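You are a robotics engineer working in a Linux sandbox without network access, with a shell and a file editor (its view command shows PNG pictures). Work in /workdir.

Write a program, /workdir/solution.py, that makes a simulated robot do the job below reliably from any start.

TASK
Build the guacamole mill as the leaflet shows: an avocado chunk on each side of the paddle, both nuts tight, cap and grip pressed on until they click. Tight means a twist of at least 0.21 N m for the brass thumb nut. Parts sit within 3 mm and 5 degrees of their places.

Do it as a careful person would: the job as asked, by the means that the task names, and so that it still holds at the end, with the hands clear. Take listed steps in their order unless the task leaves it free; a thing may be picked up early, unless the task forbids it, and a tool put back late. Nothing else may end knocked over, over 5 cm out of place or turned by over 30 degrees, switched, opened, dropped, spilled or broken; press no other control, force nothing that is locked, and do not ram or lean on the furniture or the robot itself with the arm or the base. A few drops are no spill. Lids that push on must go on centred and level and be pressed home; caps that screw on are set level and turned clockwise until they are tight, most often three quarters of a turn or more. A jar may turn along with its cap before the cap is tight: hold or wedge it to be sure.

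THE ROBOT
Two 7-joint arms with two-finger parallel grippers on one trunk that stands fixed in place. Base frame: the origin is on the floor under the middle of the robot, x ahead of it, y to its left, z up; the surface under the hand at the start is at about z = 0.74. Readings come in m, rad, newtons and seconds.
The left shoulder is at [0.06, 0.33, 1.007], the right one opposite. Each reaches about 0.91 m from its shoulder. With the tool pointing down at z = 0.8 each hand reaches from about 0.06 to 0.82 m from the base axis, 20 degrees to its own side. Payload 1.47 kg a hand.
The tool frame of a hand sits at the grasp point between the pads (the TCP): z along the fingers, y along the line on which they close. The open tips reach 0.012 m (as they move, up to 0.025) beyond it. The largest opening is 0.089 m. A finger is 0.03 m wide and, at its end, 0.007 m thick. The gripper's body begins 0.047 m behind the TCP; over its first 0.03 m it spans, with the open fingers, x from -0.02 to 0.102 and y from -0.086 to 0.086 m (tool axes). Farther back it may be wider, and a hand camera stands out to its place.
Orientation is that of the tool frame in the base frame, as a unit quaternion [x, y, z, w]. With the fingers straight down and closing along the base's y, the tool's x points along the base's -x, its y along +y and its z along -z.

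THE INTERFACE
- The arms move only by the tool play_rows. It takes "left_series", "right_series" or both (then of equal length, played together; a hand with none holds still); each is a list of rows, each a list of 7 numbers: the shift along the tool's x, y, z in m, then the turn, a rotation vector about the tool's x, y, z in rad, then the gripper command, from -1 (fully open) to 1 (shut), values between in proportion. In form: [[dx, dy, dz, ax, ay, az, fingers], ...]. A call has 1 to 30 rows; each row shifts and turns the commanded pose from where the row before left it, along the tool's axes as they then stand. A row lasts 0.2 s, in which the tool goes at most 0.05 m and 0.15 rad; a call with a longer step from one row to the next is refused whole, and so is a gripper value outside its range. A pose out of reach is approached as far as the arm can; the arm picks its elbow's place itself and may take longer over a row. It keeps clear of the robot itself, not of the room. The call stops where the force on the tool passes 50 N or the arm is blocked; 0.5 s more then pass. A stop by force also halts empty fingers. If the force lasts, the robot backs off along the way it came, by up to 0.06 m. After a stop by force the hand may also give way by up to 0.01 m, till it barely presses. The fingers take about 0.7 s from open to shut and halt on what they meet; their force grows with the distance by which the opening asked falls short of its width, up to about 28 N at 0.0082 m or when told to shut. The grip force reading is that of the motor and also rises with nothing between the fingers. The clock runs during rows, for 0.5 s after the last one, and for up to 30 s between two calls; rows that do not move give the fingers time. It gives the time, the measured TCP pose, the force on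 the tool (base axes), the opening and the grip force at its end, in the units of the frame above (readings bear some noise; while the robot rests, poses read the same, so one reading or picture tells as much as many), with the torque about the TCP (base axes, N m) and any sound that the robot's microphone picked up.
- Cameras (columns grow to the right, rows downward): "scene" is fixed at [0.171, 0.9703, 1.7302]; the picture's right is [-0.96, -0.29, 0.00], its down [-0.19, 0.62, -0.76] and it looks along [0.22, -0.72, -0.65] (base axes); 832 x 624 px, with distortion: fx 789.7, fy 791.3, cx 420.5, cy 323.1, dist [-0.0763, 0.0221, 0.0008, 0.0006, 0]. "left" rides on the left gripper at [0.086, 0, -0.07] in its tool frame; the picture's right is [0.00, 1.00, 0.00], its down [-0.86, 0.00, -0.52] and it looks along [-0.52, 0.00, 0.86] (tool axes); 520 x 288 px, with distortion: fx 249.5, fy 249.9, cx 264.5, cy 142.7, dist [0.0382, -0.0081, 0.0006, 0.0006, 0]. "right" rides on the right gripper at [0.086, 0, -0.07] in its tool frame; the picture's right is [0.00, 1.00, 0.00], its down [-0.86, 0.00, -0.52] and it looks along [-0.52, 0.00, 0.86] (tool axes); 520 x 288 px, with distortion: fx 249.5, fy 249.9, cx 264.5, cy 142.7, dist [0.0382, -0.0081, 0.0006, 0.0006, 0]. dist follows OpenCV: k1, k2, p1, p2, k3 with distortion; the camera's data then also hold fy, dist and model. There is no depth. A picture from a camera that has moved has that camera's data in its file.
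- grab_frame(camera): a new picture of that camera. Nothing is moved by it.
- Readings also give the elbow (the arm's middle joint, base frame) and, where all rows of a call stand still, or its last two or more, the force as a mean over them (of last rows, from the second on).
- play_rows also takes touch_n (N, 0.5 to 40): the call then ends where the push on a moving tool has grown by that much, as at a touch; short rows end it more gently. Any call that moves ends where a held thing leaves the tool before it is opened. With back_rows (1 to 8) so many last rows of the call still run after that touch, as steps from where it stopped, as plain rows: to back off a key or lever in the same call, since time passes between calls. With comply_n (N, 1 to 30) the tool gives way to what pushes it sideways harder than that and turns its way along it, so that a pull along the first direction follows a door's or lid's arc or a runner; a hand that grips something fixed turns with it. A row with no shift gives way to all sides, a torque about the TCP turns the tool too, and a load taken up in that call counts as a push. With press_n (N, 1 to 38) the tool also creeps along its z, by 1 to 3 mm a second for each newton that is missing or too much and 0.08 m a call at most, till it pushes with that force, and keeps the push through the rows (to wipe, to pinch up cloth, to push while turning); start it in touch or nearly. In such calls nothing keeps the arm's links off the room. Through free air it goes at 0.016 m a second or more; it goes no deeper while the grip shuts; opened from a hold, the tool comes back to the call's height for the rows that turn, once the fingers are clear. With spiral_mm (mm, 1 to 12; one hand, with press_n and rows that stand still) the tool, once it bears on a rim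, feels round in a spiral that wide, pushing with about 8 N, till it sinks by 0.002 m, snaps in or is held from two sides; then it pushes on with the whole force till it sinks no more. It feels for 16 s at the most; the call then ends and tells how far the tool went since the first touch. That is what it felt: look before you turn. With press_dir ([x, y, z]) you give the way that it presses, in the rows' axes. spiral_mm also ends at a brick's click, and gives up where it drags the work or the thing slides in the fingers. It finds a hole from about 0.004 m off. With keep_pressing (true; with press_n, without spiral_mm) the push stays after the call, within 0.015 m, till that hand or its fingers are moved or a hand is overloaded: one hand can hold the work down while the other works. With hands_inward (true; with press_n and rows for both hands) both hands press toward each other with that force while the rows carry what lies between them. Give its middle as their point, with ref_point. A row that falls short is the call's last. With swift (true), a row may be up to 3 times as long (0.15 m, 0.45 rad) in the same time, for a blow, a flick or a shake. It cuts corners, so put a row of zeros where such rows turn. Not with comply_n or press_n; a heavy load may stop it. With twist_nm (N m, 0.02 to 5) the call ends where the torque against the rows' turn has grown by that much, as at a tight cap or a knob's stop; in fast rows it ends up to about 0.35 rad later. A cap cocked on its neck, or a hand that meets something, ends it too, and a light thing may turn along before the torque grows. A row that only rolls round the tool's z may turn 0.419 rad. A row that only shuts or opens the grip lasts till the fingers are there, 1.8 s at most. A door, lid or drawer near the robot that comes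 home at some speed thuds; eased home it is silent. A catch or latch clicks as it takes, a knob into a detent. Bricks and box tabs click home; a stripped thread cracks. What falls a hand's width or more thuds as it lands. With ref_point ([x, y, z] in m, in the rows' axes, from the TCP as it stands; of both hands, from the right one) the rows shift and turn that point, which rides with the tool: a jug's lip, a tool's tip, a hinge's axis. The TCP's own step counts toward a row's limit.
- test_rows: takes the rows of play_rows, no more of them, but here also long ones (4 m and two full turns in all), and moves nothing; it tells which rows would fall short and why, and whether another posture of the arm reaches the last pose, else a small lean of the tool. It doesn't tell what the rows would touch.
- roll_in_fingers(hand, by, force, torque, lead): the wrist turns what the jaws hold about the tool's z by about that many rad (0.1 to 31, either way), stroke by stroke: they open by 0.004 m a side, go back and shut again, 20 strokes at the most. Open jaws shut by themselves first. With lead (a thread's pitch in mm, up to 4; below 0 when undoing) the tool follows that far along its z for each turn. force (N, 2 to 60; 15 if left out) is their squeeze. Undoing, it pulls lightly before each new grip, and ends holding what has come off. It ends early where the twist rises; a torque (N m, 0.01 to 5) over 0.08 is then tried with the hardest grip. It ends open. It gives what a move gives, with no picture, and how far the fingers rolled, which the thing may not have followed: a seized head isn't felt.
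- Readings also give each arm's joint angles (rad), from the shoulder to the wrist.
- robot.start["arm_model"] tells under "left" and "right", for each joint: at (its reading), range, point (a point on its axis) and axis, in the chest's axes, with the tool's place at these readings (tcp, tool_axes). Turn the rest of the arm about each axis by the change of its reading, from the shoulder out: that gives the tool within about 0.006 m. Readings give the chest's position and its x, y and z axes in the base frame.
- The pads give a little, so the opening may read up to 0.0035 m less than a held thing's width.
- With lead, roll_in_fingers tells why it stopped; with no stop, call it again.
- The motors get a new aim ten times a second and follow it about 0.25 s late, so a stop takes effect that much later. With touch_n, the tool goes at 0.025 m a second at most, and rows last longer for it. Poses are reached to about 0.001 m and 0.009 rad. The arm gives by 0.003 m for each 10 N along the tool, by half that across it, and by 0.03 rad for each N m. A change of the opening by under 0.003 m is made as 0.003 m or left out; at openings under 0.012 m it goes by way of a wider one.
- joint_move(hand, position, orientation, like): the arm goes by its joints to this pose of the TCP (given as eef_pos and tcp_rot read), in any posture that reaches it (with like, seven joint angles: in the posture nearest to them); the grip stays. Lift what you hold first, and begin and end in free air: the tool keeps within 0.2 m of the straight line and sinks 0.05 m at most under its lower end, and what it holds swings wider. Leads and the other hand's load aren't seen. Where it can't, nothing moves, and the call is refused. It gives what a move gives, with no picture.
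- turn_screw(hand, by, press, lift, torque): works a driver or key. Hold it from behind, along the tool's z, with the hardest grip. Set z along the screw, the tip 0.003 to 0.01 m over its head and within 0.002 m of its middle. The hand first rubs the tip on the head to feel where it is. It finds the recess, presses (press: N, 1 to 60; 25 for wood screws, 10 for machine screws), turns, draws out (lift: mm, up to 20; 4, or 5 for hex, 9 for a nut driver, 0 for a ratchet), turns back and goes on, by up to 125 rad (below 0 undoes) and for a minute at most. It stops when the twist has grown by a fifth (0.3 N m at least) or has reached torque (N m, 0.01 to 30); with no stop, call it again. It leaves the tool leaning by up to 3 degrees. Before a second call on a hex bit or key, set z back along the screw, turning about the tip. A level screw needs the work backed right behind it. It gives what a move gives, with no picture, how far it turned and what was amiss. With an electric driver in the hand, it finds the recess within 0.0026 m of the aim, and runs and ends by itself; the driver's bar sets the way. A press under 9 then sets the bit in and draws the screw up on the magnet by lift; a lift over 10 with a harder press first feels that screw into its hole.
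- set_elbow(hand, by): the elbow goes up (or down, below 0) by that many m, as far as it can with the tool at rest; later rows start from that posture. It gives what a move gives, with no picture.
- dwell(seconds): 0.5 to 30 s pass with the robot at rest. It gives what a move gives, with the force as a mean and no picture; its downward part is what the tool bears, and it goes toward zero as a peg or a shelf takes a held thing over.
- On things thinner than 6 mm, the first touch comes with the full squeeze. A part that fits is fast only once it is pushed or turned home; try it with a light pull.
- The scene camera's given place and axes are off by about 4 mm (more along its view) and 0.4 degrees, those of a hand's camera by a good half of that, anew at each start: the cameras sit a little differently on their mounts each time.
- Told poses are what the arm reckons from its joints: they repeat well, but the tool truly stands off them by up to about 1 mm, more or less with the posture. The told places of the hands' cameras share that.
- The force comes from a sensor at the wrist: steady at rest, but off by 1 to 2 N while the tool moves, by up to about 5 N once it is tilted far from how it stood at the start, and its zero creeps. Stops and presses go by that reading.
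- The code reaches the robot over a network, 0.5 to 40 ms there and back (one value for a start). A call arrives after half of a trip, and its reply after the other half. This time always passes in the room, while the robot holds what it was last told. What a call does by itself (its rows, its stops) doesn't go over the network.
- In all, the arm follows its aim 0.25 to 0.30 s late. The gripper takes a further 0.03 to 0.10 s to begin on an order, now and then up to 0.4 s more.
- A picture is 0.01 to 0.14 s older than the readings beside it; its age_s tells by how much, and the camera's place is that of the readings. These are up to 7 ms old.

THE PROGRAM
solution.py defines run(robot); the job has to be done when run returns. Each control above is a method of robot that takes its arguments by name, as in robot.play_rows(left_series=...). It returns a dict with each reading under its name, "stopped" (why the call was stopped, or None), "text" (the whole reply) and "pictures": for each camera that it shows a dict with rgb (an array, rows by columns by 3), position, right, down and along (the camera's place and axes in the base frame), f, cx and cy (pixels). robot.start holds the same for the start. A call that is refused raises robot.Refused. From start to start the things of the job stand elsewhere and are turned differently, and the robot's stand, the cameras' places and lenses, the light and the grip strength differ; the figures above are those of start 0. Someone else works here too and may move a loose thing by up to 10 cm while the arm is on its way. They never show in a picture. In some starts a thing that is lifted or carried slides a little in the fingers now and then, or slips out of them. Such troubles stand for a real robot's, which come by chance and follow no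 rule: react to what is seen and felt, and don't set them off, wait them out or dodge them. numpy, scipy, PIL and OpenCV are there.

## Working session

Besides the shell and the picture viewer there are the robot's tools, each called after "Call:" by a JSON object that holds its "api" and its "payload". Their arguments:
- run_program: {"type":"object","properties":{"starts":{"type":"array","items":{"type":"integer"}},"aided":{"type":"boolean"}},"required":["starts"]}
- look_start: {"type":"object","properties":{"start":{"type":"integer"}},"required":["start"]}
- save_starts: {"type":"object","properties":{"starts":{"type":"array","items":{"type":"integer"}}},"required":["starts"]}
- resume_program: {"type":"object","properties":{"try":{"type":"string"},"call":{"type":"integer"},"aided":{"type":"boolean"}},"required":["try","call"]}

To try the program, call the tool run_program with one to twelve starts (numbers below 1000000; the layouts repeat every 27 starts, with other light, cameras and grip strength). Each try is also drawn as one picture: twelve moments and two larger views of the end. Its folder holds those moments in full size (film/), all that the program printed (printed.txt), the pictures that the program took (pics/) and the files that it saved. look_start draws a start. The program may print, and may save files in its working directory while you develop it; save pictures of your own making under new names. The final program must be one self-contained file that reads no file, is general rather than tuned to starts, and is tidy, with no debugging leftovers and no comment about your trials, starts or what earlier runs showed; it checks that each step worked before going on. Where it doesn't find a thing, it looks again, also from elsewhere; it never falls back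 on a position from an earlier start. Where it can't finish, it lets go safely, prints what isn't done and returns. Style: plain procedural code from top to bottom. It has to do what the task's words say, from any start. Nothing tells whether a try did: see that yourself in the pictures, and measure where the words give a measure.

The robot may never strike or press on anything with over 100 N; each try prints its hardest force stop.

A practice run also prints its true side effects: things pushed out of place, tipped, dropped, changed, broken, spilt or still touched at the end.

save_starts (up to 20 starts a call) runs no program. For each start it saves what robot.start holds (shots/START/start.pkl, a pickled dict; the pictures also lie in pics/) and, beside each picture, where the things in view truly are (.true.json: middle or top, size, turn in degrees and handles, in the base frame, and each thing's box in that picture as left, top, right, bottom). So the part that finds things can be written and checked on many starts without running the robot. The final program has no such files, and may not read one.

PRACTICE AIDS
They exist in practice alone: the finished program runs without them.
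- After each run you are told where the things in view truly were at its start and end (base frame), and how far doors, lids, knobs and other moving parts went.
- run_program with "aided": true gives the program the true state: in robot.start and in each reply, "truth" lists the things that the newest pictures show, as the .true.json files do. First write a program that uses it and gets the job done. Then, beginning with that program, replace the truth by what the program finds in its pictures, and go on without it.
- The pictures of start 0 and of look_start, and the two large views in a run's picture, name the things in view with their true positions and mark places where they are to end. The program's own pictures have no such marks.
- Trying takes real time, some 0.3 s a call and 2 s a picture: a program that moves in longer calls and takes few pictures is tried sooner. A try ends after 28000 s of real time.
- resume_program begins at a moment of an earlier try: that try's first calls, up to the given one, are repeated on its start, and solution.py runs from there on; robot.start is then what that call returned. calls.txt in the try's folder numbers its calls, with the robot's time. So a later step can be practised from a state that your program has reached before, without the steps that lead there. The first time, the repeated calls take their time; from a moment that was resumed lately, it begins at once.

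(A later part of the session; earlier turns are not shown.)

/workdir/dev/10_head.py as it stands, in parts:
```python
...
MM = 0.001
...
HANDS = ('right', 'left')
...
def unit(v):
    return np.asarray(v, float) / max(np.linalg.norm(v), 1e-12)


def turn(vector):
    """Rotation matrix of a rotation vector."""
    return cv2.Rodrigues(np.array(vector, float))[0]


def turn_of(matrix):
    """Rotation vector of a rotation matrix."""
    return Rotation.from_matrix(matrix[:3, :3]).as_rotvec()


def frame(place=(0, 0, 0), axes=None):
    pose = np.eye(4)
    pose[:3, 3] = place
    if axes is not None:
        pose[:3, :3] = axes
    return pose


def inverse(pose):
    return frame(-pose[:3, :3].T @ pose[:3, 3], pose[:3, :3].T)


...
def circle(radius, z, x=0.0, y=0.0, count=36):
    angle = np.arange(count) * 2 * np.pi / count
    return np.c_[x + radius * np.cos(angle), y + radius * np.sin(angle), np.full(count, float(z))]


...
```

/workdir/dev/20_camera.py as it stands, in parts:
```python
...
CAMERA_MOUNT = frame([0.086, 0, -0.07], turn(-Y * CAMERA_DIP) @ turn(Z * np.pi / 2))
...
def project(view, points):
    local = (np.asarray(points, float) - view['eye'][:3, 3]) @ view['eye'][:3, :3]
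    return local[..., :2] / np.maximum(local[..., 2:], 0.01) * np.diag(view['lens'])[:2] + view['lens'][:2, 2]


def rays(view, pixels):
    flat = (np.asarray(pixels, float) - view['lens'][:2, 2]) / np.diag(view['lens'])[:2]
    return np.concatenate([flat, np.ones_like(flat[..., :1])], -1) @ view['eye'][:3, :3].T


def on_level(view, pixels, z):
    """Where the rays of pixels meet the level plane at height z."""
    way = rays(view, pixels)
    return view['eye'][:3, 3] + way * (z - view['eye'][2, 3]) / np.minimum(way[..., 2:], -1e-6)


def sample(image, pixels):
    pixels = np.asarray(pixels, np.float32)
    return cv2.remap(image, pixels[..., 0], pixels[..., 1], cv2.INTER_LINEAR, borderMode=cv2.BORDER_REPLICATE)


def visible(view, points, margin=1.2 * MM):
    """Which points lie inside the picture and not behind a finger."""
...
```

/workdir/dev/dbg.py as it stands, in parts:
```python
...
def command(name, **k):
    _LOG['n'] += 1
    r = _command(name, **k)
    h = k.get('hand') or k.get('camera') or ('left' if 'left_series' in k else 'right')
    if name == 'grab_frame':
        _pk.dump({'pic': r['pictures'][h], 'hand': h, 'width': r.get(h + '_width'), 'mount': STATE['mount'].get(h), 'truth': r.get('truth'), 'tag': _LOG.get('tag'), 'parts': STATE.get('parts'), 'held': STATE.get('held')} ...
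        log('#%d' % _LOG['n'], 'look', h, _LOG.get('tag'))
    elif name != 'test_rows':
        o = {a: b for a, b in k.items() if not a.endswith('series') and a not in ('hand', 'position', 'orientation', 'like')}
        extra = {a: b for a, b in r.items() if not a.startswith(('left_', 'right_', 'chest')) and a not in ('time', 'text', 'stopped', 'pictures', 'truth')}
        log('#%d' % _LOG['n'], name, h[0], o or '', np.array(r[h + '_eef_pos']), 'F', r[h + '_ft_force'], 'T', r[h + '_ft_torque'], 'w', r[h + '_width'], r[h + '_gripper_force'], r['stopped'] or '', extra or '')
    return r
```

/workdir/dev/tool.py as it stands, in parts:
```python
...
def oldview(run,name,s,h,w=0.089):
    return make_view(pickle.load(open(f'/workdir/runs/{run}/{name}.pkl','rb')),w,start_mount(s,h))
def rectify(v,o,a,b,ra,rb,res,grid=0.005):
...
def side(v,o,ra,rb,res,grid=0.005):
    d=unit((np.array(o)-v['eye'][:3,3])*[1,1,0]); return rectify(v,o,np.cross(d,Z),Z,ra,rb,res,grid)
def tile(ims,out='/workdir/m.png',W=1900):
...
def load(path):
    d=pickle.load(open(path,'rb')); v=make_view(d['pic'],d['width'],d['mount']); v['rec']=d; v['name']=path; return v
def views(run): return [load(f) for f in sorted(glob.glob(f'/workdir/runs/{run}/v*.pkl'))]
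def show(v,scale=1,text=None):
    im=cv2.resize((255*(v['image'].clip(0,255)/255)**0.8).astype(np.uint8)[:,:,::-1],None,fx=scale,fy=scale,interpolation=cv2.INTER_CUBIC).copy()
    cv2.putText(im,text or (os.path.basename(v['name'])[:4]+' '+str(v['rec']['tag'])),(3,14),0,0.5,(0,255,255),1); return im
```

View /workdir/m.png

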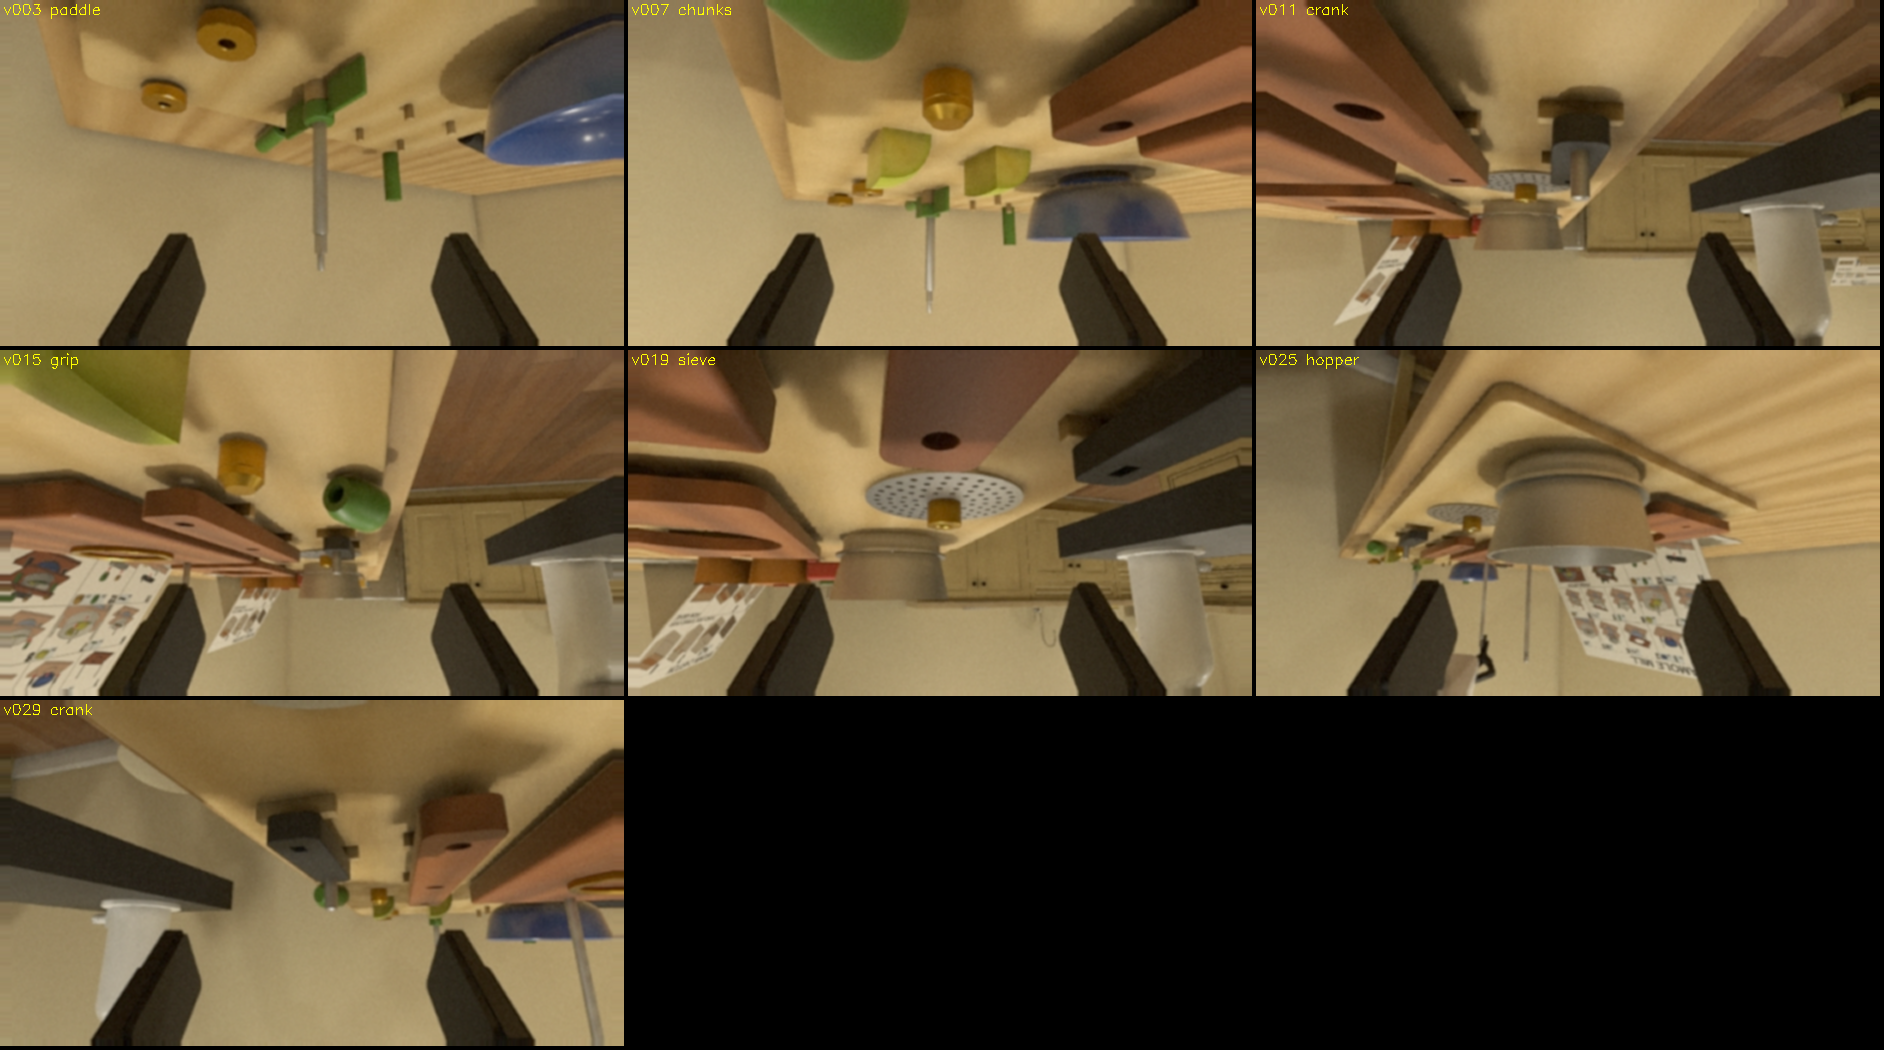

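```bash
cd /workdir; cat > /tmp/a.py <<'E'
exec(open('/workdir/dev/tool.py').read())
V={v['name'][-7:-4]:v for v in views('009_start18')}
for k in V: print(k,[(t['name'],t['centre'],t['size'],t['yaw'],t['tilt']) for t in V[k]['rec']['truth'] if 'cap' in t['name'] or 'grip' in t['name']])
T={t['name']:np.array(t['centre']) for v in V.values() for t in v['rec']['truth']}
f=lambda n:T[n]*[1,1,0]+[0,0,0.752]
tile([rectify(V['003'],f('mashing paddle'),Y,Z,(-.055,.055),(-.005,.135),0.00017),
 side(V['003'],f('mashing paddle'),(-.02,.02),(-.005,.135),0.00017),
 side(V['025'],f('steel hopper'),(-.07,.07),(-.015,.085),0.00017),
 side(V['007'],f('brass shaft cap'),(-.015,.015),(-.005,.025),0.00008),
 side(V['019'],f('sieve disc'),(-.02,.02),(-.005,.025),0.00008),
 side(V['011'],f('black crank')+[0,-.033,0],(-.025,.025),(-.005,.045),0.0001),
 side(V['003'],np.array([.498,-.42,.752]),(-.02,.02),(-.012,.028),0.0001),
 side(V['007'],f('little blue bowl'),(-.07,.07),(-.005,.06),0.00017)])
E
python3 /tmp/a.py
```

```text
003 []
007 []
011 []
015 []
019 []
025 []
029 []Traceback (most recent call last):
  File "/tmp/a.py", line 9, in <module>
    side(V['007'],f('brass shaft cap'),(-.015,.015),(-.005,.025),0.00008),
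                  ~^^^^^^^^^^^^^^^^^^^
  File "/tmp/a.py", line 5, in <lambda>
    f=lambda n:T[n]*[1,1,0]+[0,0,0.752]
               ~^^^
KeyError: 'brass shaft cap'
```

View /workdir/m.png

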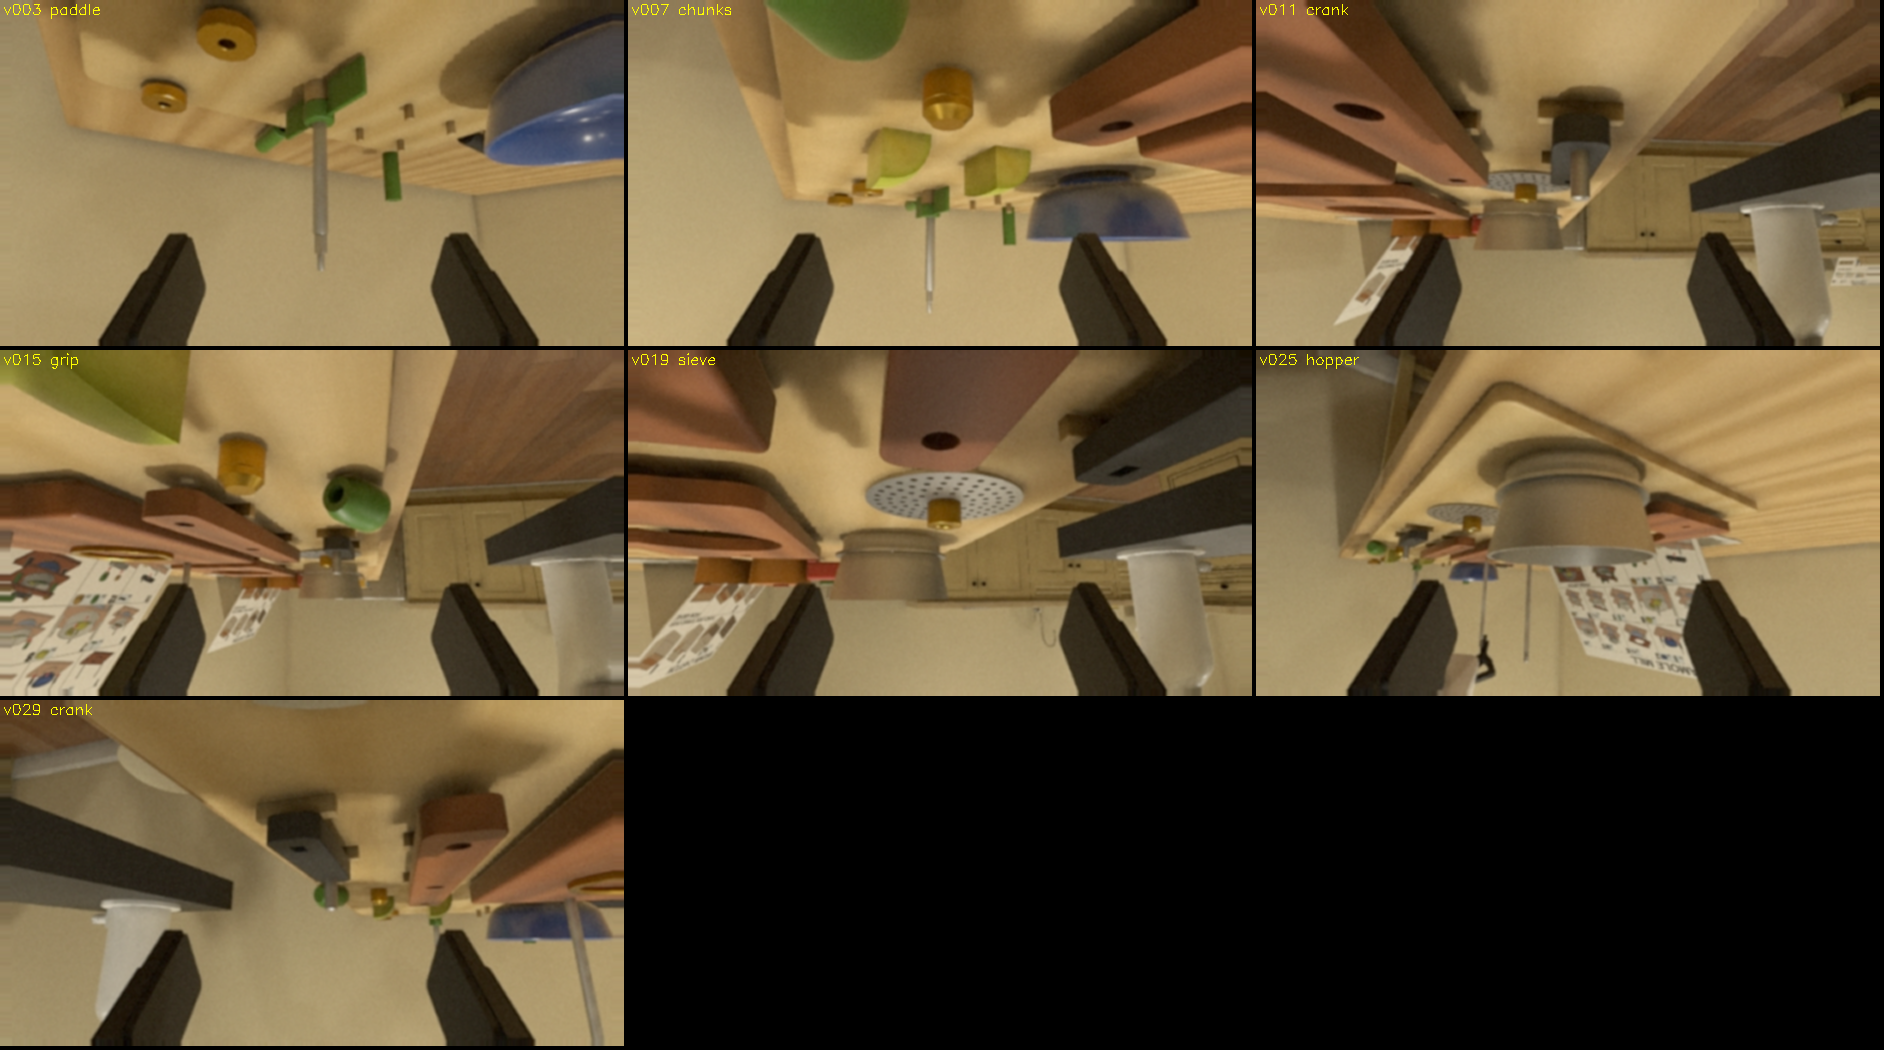

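```bash
cd /workdir; cat >> dev/tool.py <<'E'
def tri(*pairs):
    A=np.zeros((3,3));B=np.zeros(3)
    for v,px in pairs:
        d=unit(rays(v,px));M=np.eye(3)-np.outer(d,d);A+=M;B+=M@v['eye'][:3,3]
    return np.linalg.solve(A,B)
E
cat > /tmp/a.py <<'E'
exec(open('/workdir/dev/tool.py').read())
V={v['name'][-7:-4]:v for v in views('009_start18')}
T={t['name']:np.array(t['centre']) for v in V.values() for t in v['rec']['truth']}
T['brass shaft cap']=on_level(V['007'],np.array([948-628,98])/1.2,0.761); print(T['brass shaft cap'],on_level(V['015'],np.array([242,465-350])/1.2,0.761))
T['brass shaft cap']=tri((V['007'],np.array([948-628,98])/1.2),(V['015'],np.array([242,465-350])/1.2));print(T['brass shaft cap'])
f=lambda n:T[n]*[1,1,0]+[0,0,0.752]
tile([rectify(V['003'],f('mashing paddle'),Y,Z,(-.055,.055),(-.005,.135),0.00017),
 side(V['003'],f('mashing paddle'),(-.02,.02),(-.005,.135),0.00017),
 side(V['025'],f('steel hopper'),(-.07,.07),(-.015,.085),0.00017),
 side(V['007'],f('brass shaft cap'),(-.015,.015),(-.005,.025),0.00008),
 side(V['019'],f('sieve disc'),(-.02,.02),(-.005,.025),0.00008),
 side(V['011'],f('black crank')+[0,-.033,0],(-.025,.025),(-.005,.045),0.0001),
 side(V['003'],np.array([.498,-.42,.752]),(-.02,.02),(-.012,.028),0.0001),
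 side(V['007'],f('little blue bowl'),(-.07,.07),(-.005,.06),0.00017)])
E
python3 /tmp/a.py
```

```text
[ 0.4888 -0.2217  0.761 ] [ 0.4875 -0.2299  0.761 ]
[ 0.4901 -0.225   0.7588]
```

View /workdir/m.png

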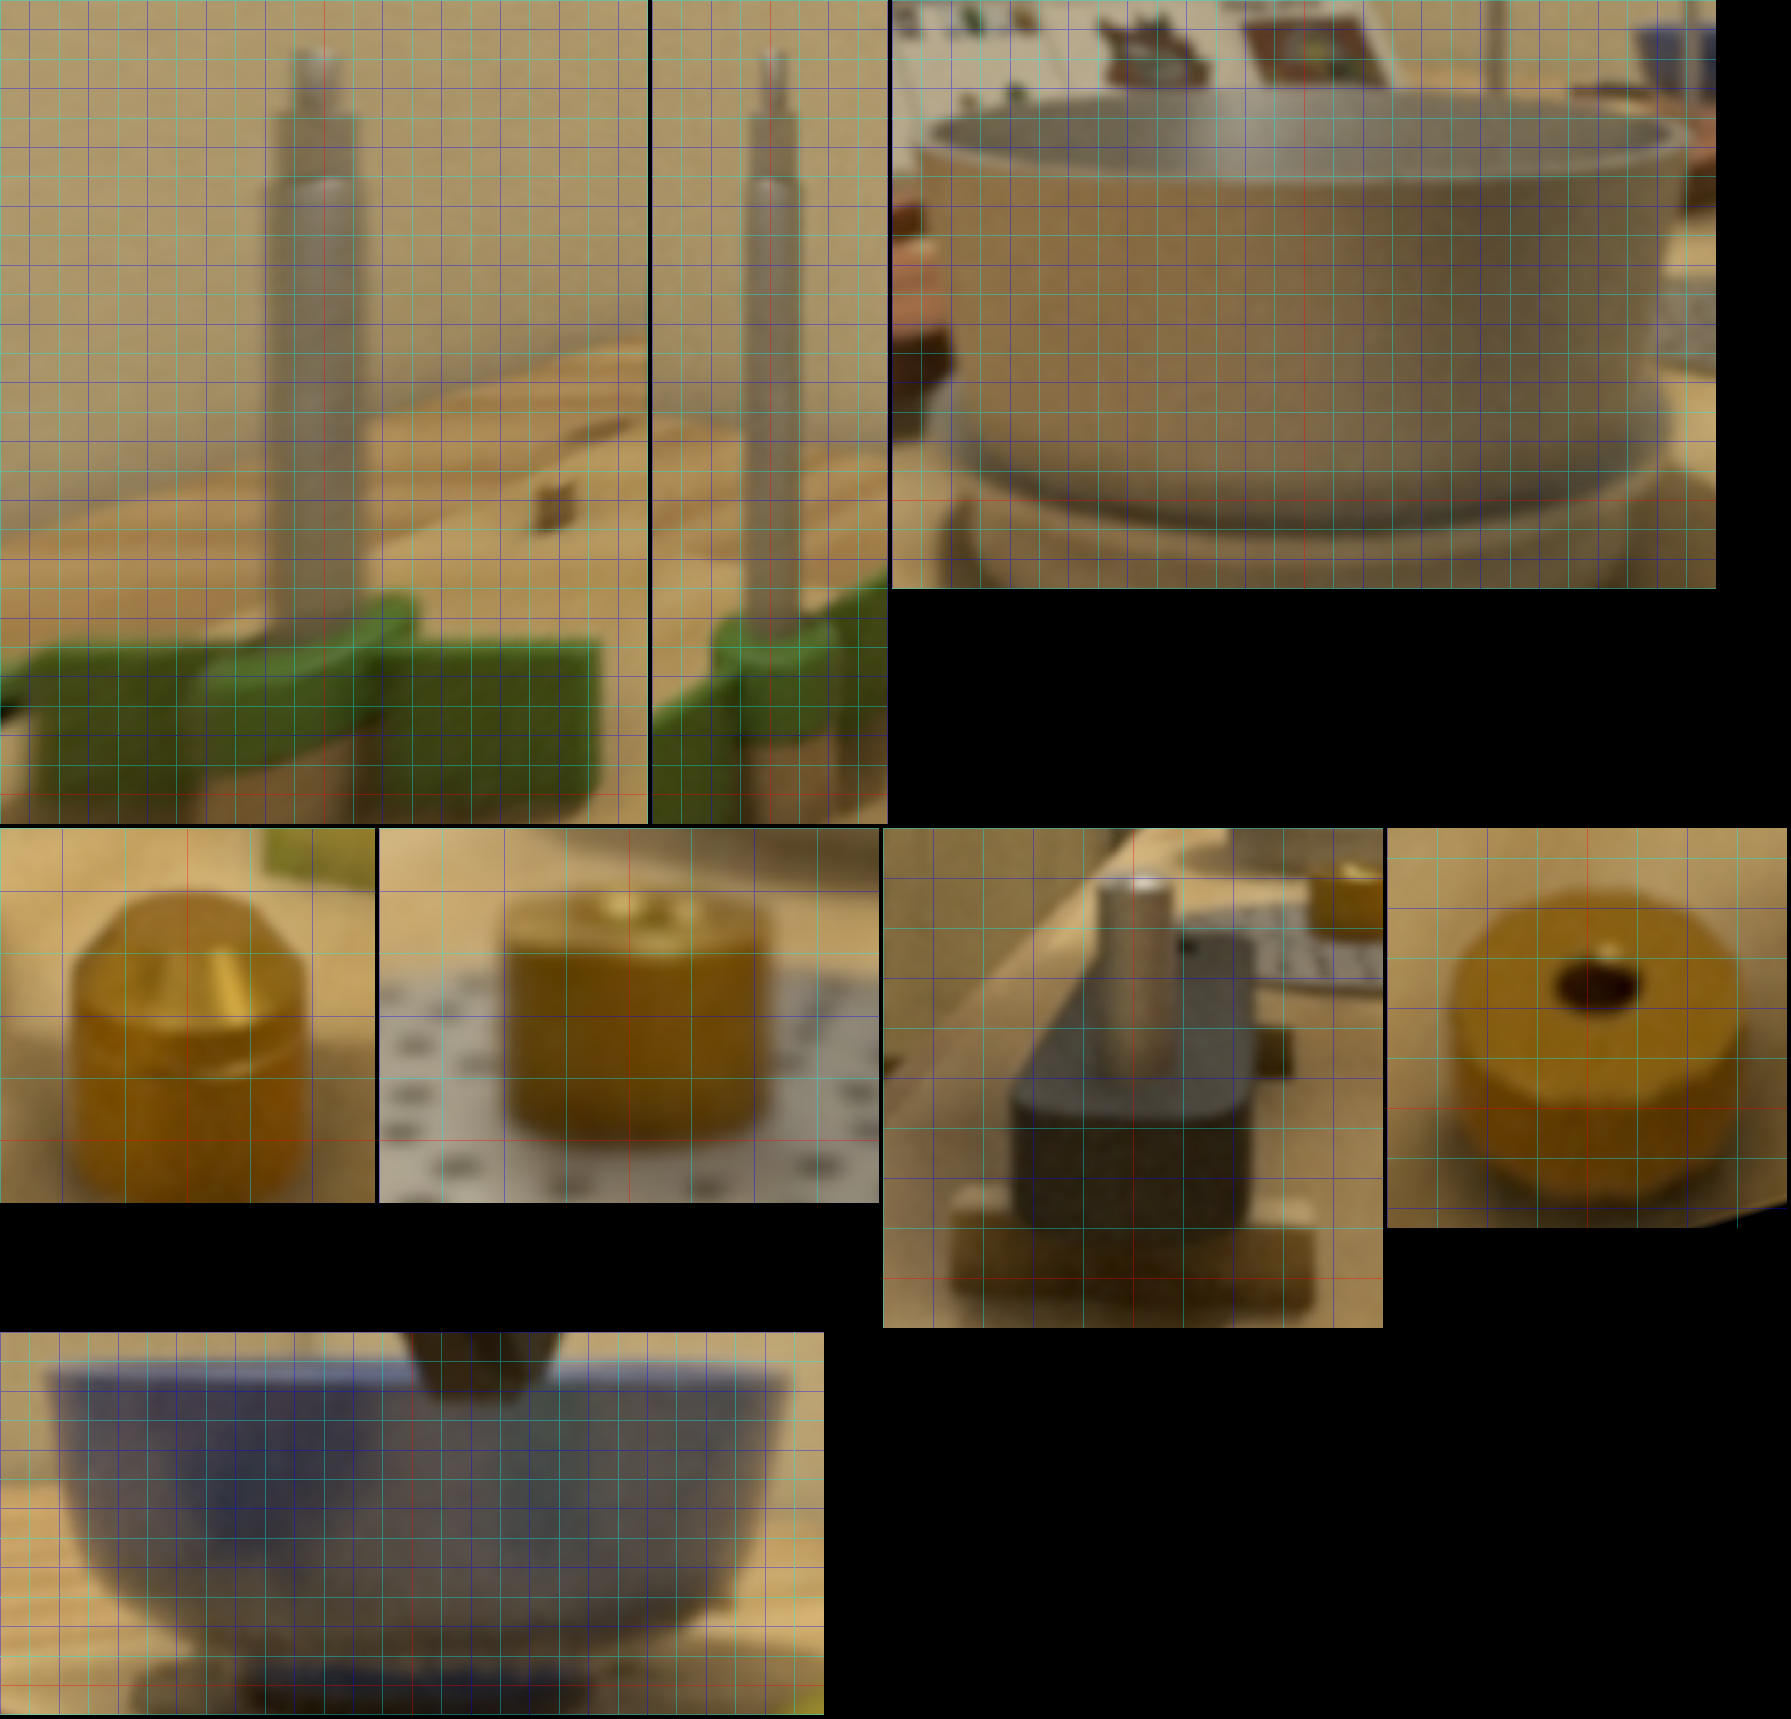

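Call:
{"api": "run_program", "payload": {"starts": [1,12], "aided": true}}

```text
start 1: the program ran to its end; ended at 58 s after 48 calls; force stops 0; side effects: none; picture: runs/010_start1/film.png
truly, at the start (base frame, m): mill base middle [0.564, -0.042, 0.852], turned -91.0 degrees; little blue bowl middle [0.586, -0.262, 0.78], turned -91.0 degrees; long spacer middle [0.652, -0.375, 0.789], turned 166.0 degrees; short spacer middle [0.38, -0.291, 0.782], turned -165.0 degrees; long spacer middle [0.439, -0.461, 0.789], turned -133.0 degrees; short spacer middle [0.481, -0.309, 0.782], turned -48.0 degrees; hopper deck middle [0.587, 0.248, 0.767], turned -91.0 degrees; steel hopper middle [0.418, 0.31, 0.785], turned -91.0 degrees; sieve disc middle [0.416, 0.165, 0.761], turned -91.0 degrees; mashing paddle middle [0.474, -0.386, 0.816], turned -91.0 degrees; peeled avocado chunk middle [0.468, -0.241, 0.766], turned -91.0 degrees; peeled avocado chunk middle [0.398, -0.24, 0.766], turned -91.0 degrees; bearing bridge middle [0.444, -0.04, 0.768], turned -91.0 degrees; black crank middle [0.38, 0.029, 0.777], turned -91.0 degrees; brass thumb nut middle [0.326, -0.333, 0.752], turned 25.0 degrees; brass thumb nut middle [0.558, -0.404, 0.759], turned -177.0 degrees
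truly, at the end (base frame, m): mill base middle [0.564, -0.042, 0.852], turned -91.0 degrees; little blue bowl middle [0.586, -0.262, 0.78], turned -91.0 degrees; long spacer middle [0.652, -0.375, 0.789], turned 166.0 degrees; short spacer middle [0.38, -0.291, 0.782], turned -165.0 degrees; short spacer middle [0.481, -0.309, 0.782], turned -48.0 degrees; hopper deck middle [0.587, 0.248, 0.767], turned -91.0 degrees; steel hopper middle [0.418, 0.31, 0.785], turned -91.0 degrees; sieve disc middle [0.416, 0.165, 0.761], turned -91.0 degrees; mashing paddle middle [0.474, -0.386, 0.816], turned -91.0 degrees; peeled avocado chunk middle [0.468, -0.241, 0.766], turned -91.0 degrees; peeled avocado chunk middle [0.398, -0.24, 0.766], turned -91.0 degrees; bearing bridge middle [0.444, -0.04, 0.768], turned -91.0 degrees; black crank middle [0.38, 0.029, 0.777], turned -91.0 degrees; brass thumb nut middle [0.326, -0.333, 0.752], turned 25.0 degrees; brass thumb nut middle [0.558, -0.404, 0.759], turned -177.0 degrees; brass shaft cap middle [0.343, -0.034, 0.761], turned 102.0 degrees

start 12: the program ran to its end; ended at 59 s after 48 calls; force stops 0; side effects: none; picture: runs/010_start12/film.png
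truly, at the start (base frame, m): mill base middle [0.565, -0.098, 0.852], turned -90.0 degrees; little blue bowl middle [0.59, -0.318, 0.78], turned -90.0 degrees; long spacer middle [0.659, -0.427, 0.789], turned 165.0 degrees; short spacer middle [0.711, -0.508, 0.749], turned 88.0 degrees; long spacer middle [0.452, -0.517, 0.789], turned 103.0 degrees; hopper deck middle [0.584, 0.192, 0.767], turned -90.0 degrees; steel hopper middle [0.376, 0.338, 0.782], turned -164.0 degrees; sieve disc middle [0.415, 0.107, 0.761], turned -90.0 degrees; mashing paddle middle [0.48, -0.443, 0.816], turned -90.0 degrees; peeled avocado chunk middle [0.472, -0.298, 0.766], turned -90.0 degrees; peeled avocado chunk middle [0.402, -0.298, 0.766], turned -90.0 degrees; bearing bridge middle [0.445, -0.098, 0.768], turned -90.0 degrees; black crank middle [0.38, -0.029, 0.777], turned -90.0 degrees; brass thumb nut middle [0.608, -0.455, 0.759], turned -3.0 degrees; brass thumb nut middle [0.398, -0.515, 0.759], turned 103.0 degrees; brass shaft cap middle [0.507, 0.043, 0.761], turned -82.0 degrees
truly, at the end (base frame, m): mill base middle [0.565, -0.098, 0.852], turned -90.0 degrees; little blue bowl middle [0.59, -0.318, 0.78], turned -90.0 degrees; long spacer middle [0.659, -0.427, 0.789], turned 165.0 degrees; short spacer middle [0.711, -0.508, 0.749], turned 88.0 degrees; short spacer middle [0.355, -0.516, 0.782], turned -84.0 degrees; hopper deck middle [0.584, 0.192, 0.767], turned -90.0 degrees; steel hopper middle [0.376, 0.338, 0.782], turned -164.0 degrees; sieve disc middle [0.415, 0.107, 0.761], turned -90.0 degrees; mashing paddle middle [0.48, -0.443, 0.816], turned -90.0 degrees; peeled avocado chunk middle [0.472, -0.298, 0.766], turned -90.0 degrees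; peeled avocado chunk middle [0.402, -0.298, 0.766], turned -90.0 degrees; bearing bridge middle [0.445, -0.098, 0.768], turned -90.0 degrees; black crank middle [0.38, -0.029, 0.777], turned -90.0 degrees; brass thumb nut middle [0.608, -0.455, 0.759], turned -3.0 degrees; brass thumb nut middle [0.398, -0.515, 0.759], turned 103.0 degrees; brass shaft cap middle [0.507, 0.043, 0.761], turned -82.0 degrees
```

```bash
cd /workdir; cat > /tmp/a.py <<'E'
exec(open('/workdir/dev/tool.py').read())
from scipy.optimize import least_squares
def hole(v,p):
    c=project(v,p); 
    if not visible(v,p+circle(0.007,0)).all(): return None
    for it in range(3):
        im=rectify(v,p,X,Y,(-.009,.009),(-.009,.009),0.0002,grid=1).astype(float)
        A,B=np.meshgrid(np.arange(-.009,.009,.0002),np.arange(-.009,.009,.0002))
        g=sample(v['image'],project(v,p+A[...,None]*X+B[...,None]*Y))[...,0]
        r=np.hypot(A,B); bg=np.median(g[(r>.0075)&(r<.009)]); lo=np.percentile(g,8)
        m=np.clip(((bg+lo)/2+0.15*(bg-lo)-g)/(0.3*(bg-lo)),0,1)*(r<.0085)
        p=p+[(m*A).sum()/m.sum(),(m*B).sum()/m.sum(),0]
    return p,2*np.sqrt(m.sum()/np.pi)*0.2
for run in ['010_start1','010_start12']:
  VV=views(run)
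  for h in HANDS:
    V=[v for v in VV if v['rec']['hand']==h and v['rec']['tag'].startswith('bridge')]
    t=[t for t in V[0]['rec']['truth'] if 'bridge' in t['name']][0]
    P0=np.array([np.array(t['centre'][:2]+[0.775])+turn(Z*np.radians(t['yaw']+90))@[0,k*0.092,0] for k in (-1,0,1)])
    obs=[]
    for v in V:
        s=''
        for k in range(3):
            r=hole(v,P0[k])
            if r: obs.append((v,k,project(v,r[0]))); s+=' %d %s d%.1f'%(k,np.round((r[0]-P0[k])[:2]*1000,1),r[1])
        print(run,h,v['rec']['tag'],s)
    def res(x):
        o=[]
        for v,k,px in obs:
            o+=list((project({**v,'eye':v['eye']@frame(x[:3]*MM,turn(x[3:6]*MM))},P0[k]+x[6+3*k:9+3*k]*MM)-px)/0.3)
        return np.r_[o,x[:3]/[2,2,3],x[3:6]/10,x[8::3]/1.0]
    r=least_squares(res,np.zeros(15)); m=inverse(CAMERA_MOUNT)@V[0]['rec']['mount']
    print('  corr',r.x[:6].round(2),'holes',r.x[6:].round(1),'rms',np.std(r.fun[:-9])*0.3,'\n  finger',(m[:3,3]*1000).round(2),(turn_of(m)*1000).round(1))
E
python3 /tmp/a.py
```

```text
Traceback (most recent call last):
  File "/tmp/a.py", line 24, in <module>
    r=hole(v,P0[k])
  File "/tmp/a.py", line 5, in hole
    if not visible(v,p+circle(0.007,0)).all(): return None
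           ~~~~~~~^^^^^^^^^^^^^^^^^^^^^
  File "/workdir/dev/20_camera.py", line 60, in visible
    for low, high in finger_boxes(view['opening']):
                     ~~~~~~~~~~~~^^^^^^^^^^^^^^^^^
  File "/workdir/dev/20_camera.py", line 69, in finger_boxes
    half, tip = opening / 2, tip_reach(opening)
                ~~~~~~~~^~~
TypeError: unsupported operand type(s) for /: 'NoneType' and 'int'
```

```bash
cd /workdir; sed -i "s/'width': r.get(h + '_width')/'width': STATE['readings'][h + '_width']/" dev/dbg.py; sed -i "s/make_view(d\['pic'\],d\['width'\],/make_view(d['pic'],d['width'] if d['width'] is not None else 0.089,/" dev/tool.py; python3 /tmp/a.py
```

```text
010_start1 right bridge -90 0.83  1 [-0.3 -1.5] d11.7 2 [ 0.7 -1.2] d9.2
010_start1 right bridge -90 0.93  1 [ 1.5 -0.7] d10.9 2 [ 1.7 -0.7] d9.2
010_start1 right bridge 0 0.83  0 [0.5 0.4] d9.6 1 [-0.3 -0.1] d10.0 2 [ 0.3 -1.6] d9.4
010_start1 right bridge 0 0.93  0 [0.4 1.5] d10.5 1 [0.3 1.3] d9.6 2 [ 0.1 -0.3] d9.3
010_start1 right bridge 90 0.83  0 [-0.6  0.3] d9.5 1 [-1.1 -0.7] d11.5
010_start1 right bridge 90 0.93  0 [-0.8 -0.4] d9.8 1 [-0.1 -1.1] d10.5
  corr [-0.51 -0.09 -1.55 -0.54  6.14  4.55] holes [ 0.7 -1.1  0.2  0.3 -0.8 -0.4  0.8 -1.4  0.1] rms 0.5254810097254692 
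  finger [-2.05  0.48  2.02] [-2.8 -7.9 -3.7]
010_start1 left bridge -90 0.83  1 [-0.9 -0.5] d11.5 2 [-1.5 -0.5] d9.3
010_start1 left bridge -90 0.93  1 [-0.8 -0.4] d11.1 2 [-1.7 -0.7] d9.2
010_start1 left bridge 0 0.83  0 [ 0.7 -0.4] d9.8 1 [-0.6  0.5] d10.2 2 [-1.  -1.3] d9.5
010_start1 left bridge 0 0.93  0 [ 0.8 -0. ] d10.2 1 [-0.   0.7] d9.5 2 [-1.1 -1.3] d9.5
010_start1 left bridge 90 0.83  0 [0.8 0.1] d9.6 1 [-0.4  0.2] d11.5
010_start1 left bridge 90 0.93  0 [1.3 0.3] d9.7 1 [ 0.9 -0.3] d10.6
  corr [ 0.19 -0.18 -0.3  -1.16 -1.84 -3.86] holes [ 1.1  0.2  0.1 -0.3  0.4 -0.2 -1.4 -0.6  0.2] rms 0.42134760157172096 
  finger [1.64 1.84 0.4 ] [-5.   7.6  2.3]
010_start12 right bridge -90 0.83  1 [-1.6 -0.6] d11.9 2 [-0.6 -0.6] d9.2
010_start12 right bridge -90 0.93  1 [0.  0.1] d11.2 2 [ 0.5 -0.2] d9.4
010_start12 right bridge 0 0.83  0 [-0.5  1.9] d9.7 1 [-1.1  1.4] d10.1 2 [-0.3 -0.3] d9.6
010_start12 right bridge 0 0.93  0 [-0.4  2.4] d10.8 1 [-0.6  2.4] d9.3 2 [-0.4  0.4] d9.5
010_start12 right bridge 90 0.83  0 [-1.4  1.2] d9.5 1 [-2.   0.6] d11.7
010_start12 right bridge 90 0.93  0 [-2.   0.2] d9.7 1 [-1.4 -0.4] d10.7
  corr [-0.19  0.41 -1.56  0.6   4.92  0.14] holes [-0.1  0.5  0.6 -0.9  0.5 -0.2 -0.5  0.2 -0.1] rms 0.5245638915303144 
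  finger [-1.37  1.46  0.37] [-5.2 -6.   2.4]
010_start12 left bridge -90 0.83  1 [-1.4 -0.6] d12.0 2 [-0.4 -1.6] d9.3
010_start12 left bridge -90 0.93  1 [-0.1 -0.8] d11.3 2 [ 0.2 -1.7] d9.3
010_start12 left bridge 0 0.83  0 [-0.1  2.4] d9.8 1 [-0.6  1.7] d10.2 2 [ 0.1 -0. ] d9.6
010_start12 left bridge 0 0.93  0 [0.2 1.8] d9.9 1 [0.1 2.3] d9.6 2 [0.5 0.5] d9.7
010_start12 left bridge 90 0.83  0 [-1.   2.9] d9.6 1 [-1.   1.6] d11.4
010_start12 left bridge 90 0.93  0 [-1.7  2.4] d9.8 1 [-0.9  1.2] d10.8
  corr [-0.38 -0.32 -1.41 -5.31  4.51 -4.2 ] holes [ 0.4  1.3  0.2 -0.5  1.2 -0.4 -0.5  0.7 -0. ] rms 0.49272733808580754 
  finger [-1.34 -0.42 -1.54] [ 1.2 -3.3 -2.2]
```

```bash
cd /workdir; cat > /tmp/a.py <<'E'
exec(open('/workdir/dev/tool.py').read())
ims=[]
for run in ['010_start1','010_start12']:
    ims+=[show(v,1.2) for v in views(run) if v['rec']['tag'].startswith('rod')]
for s in (0,2,5,7,11,14):
    for n,h in (('s1','right'),):
        v=oldview(f'008_start{s}',n,s,h); ims.append(show(v,1.2,f'{s} {n}'))
tile(ims)
E
python3 /tmp/a.py
```

```text
(no output)
```

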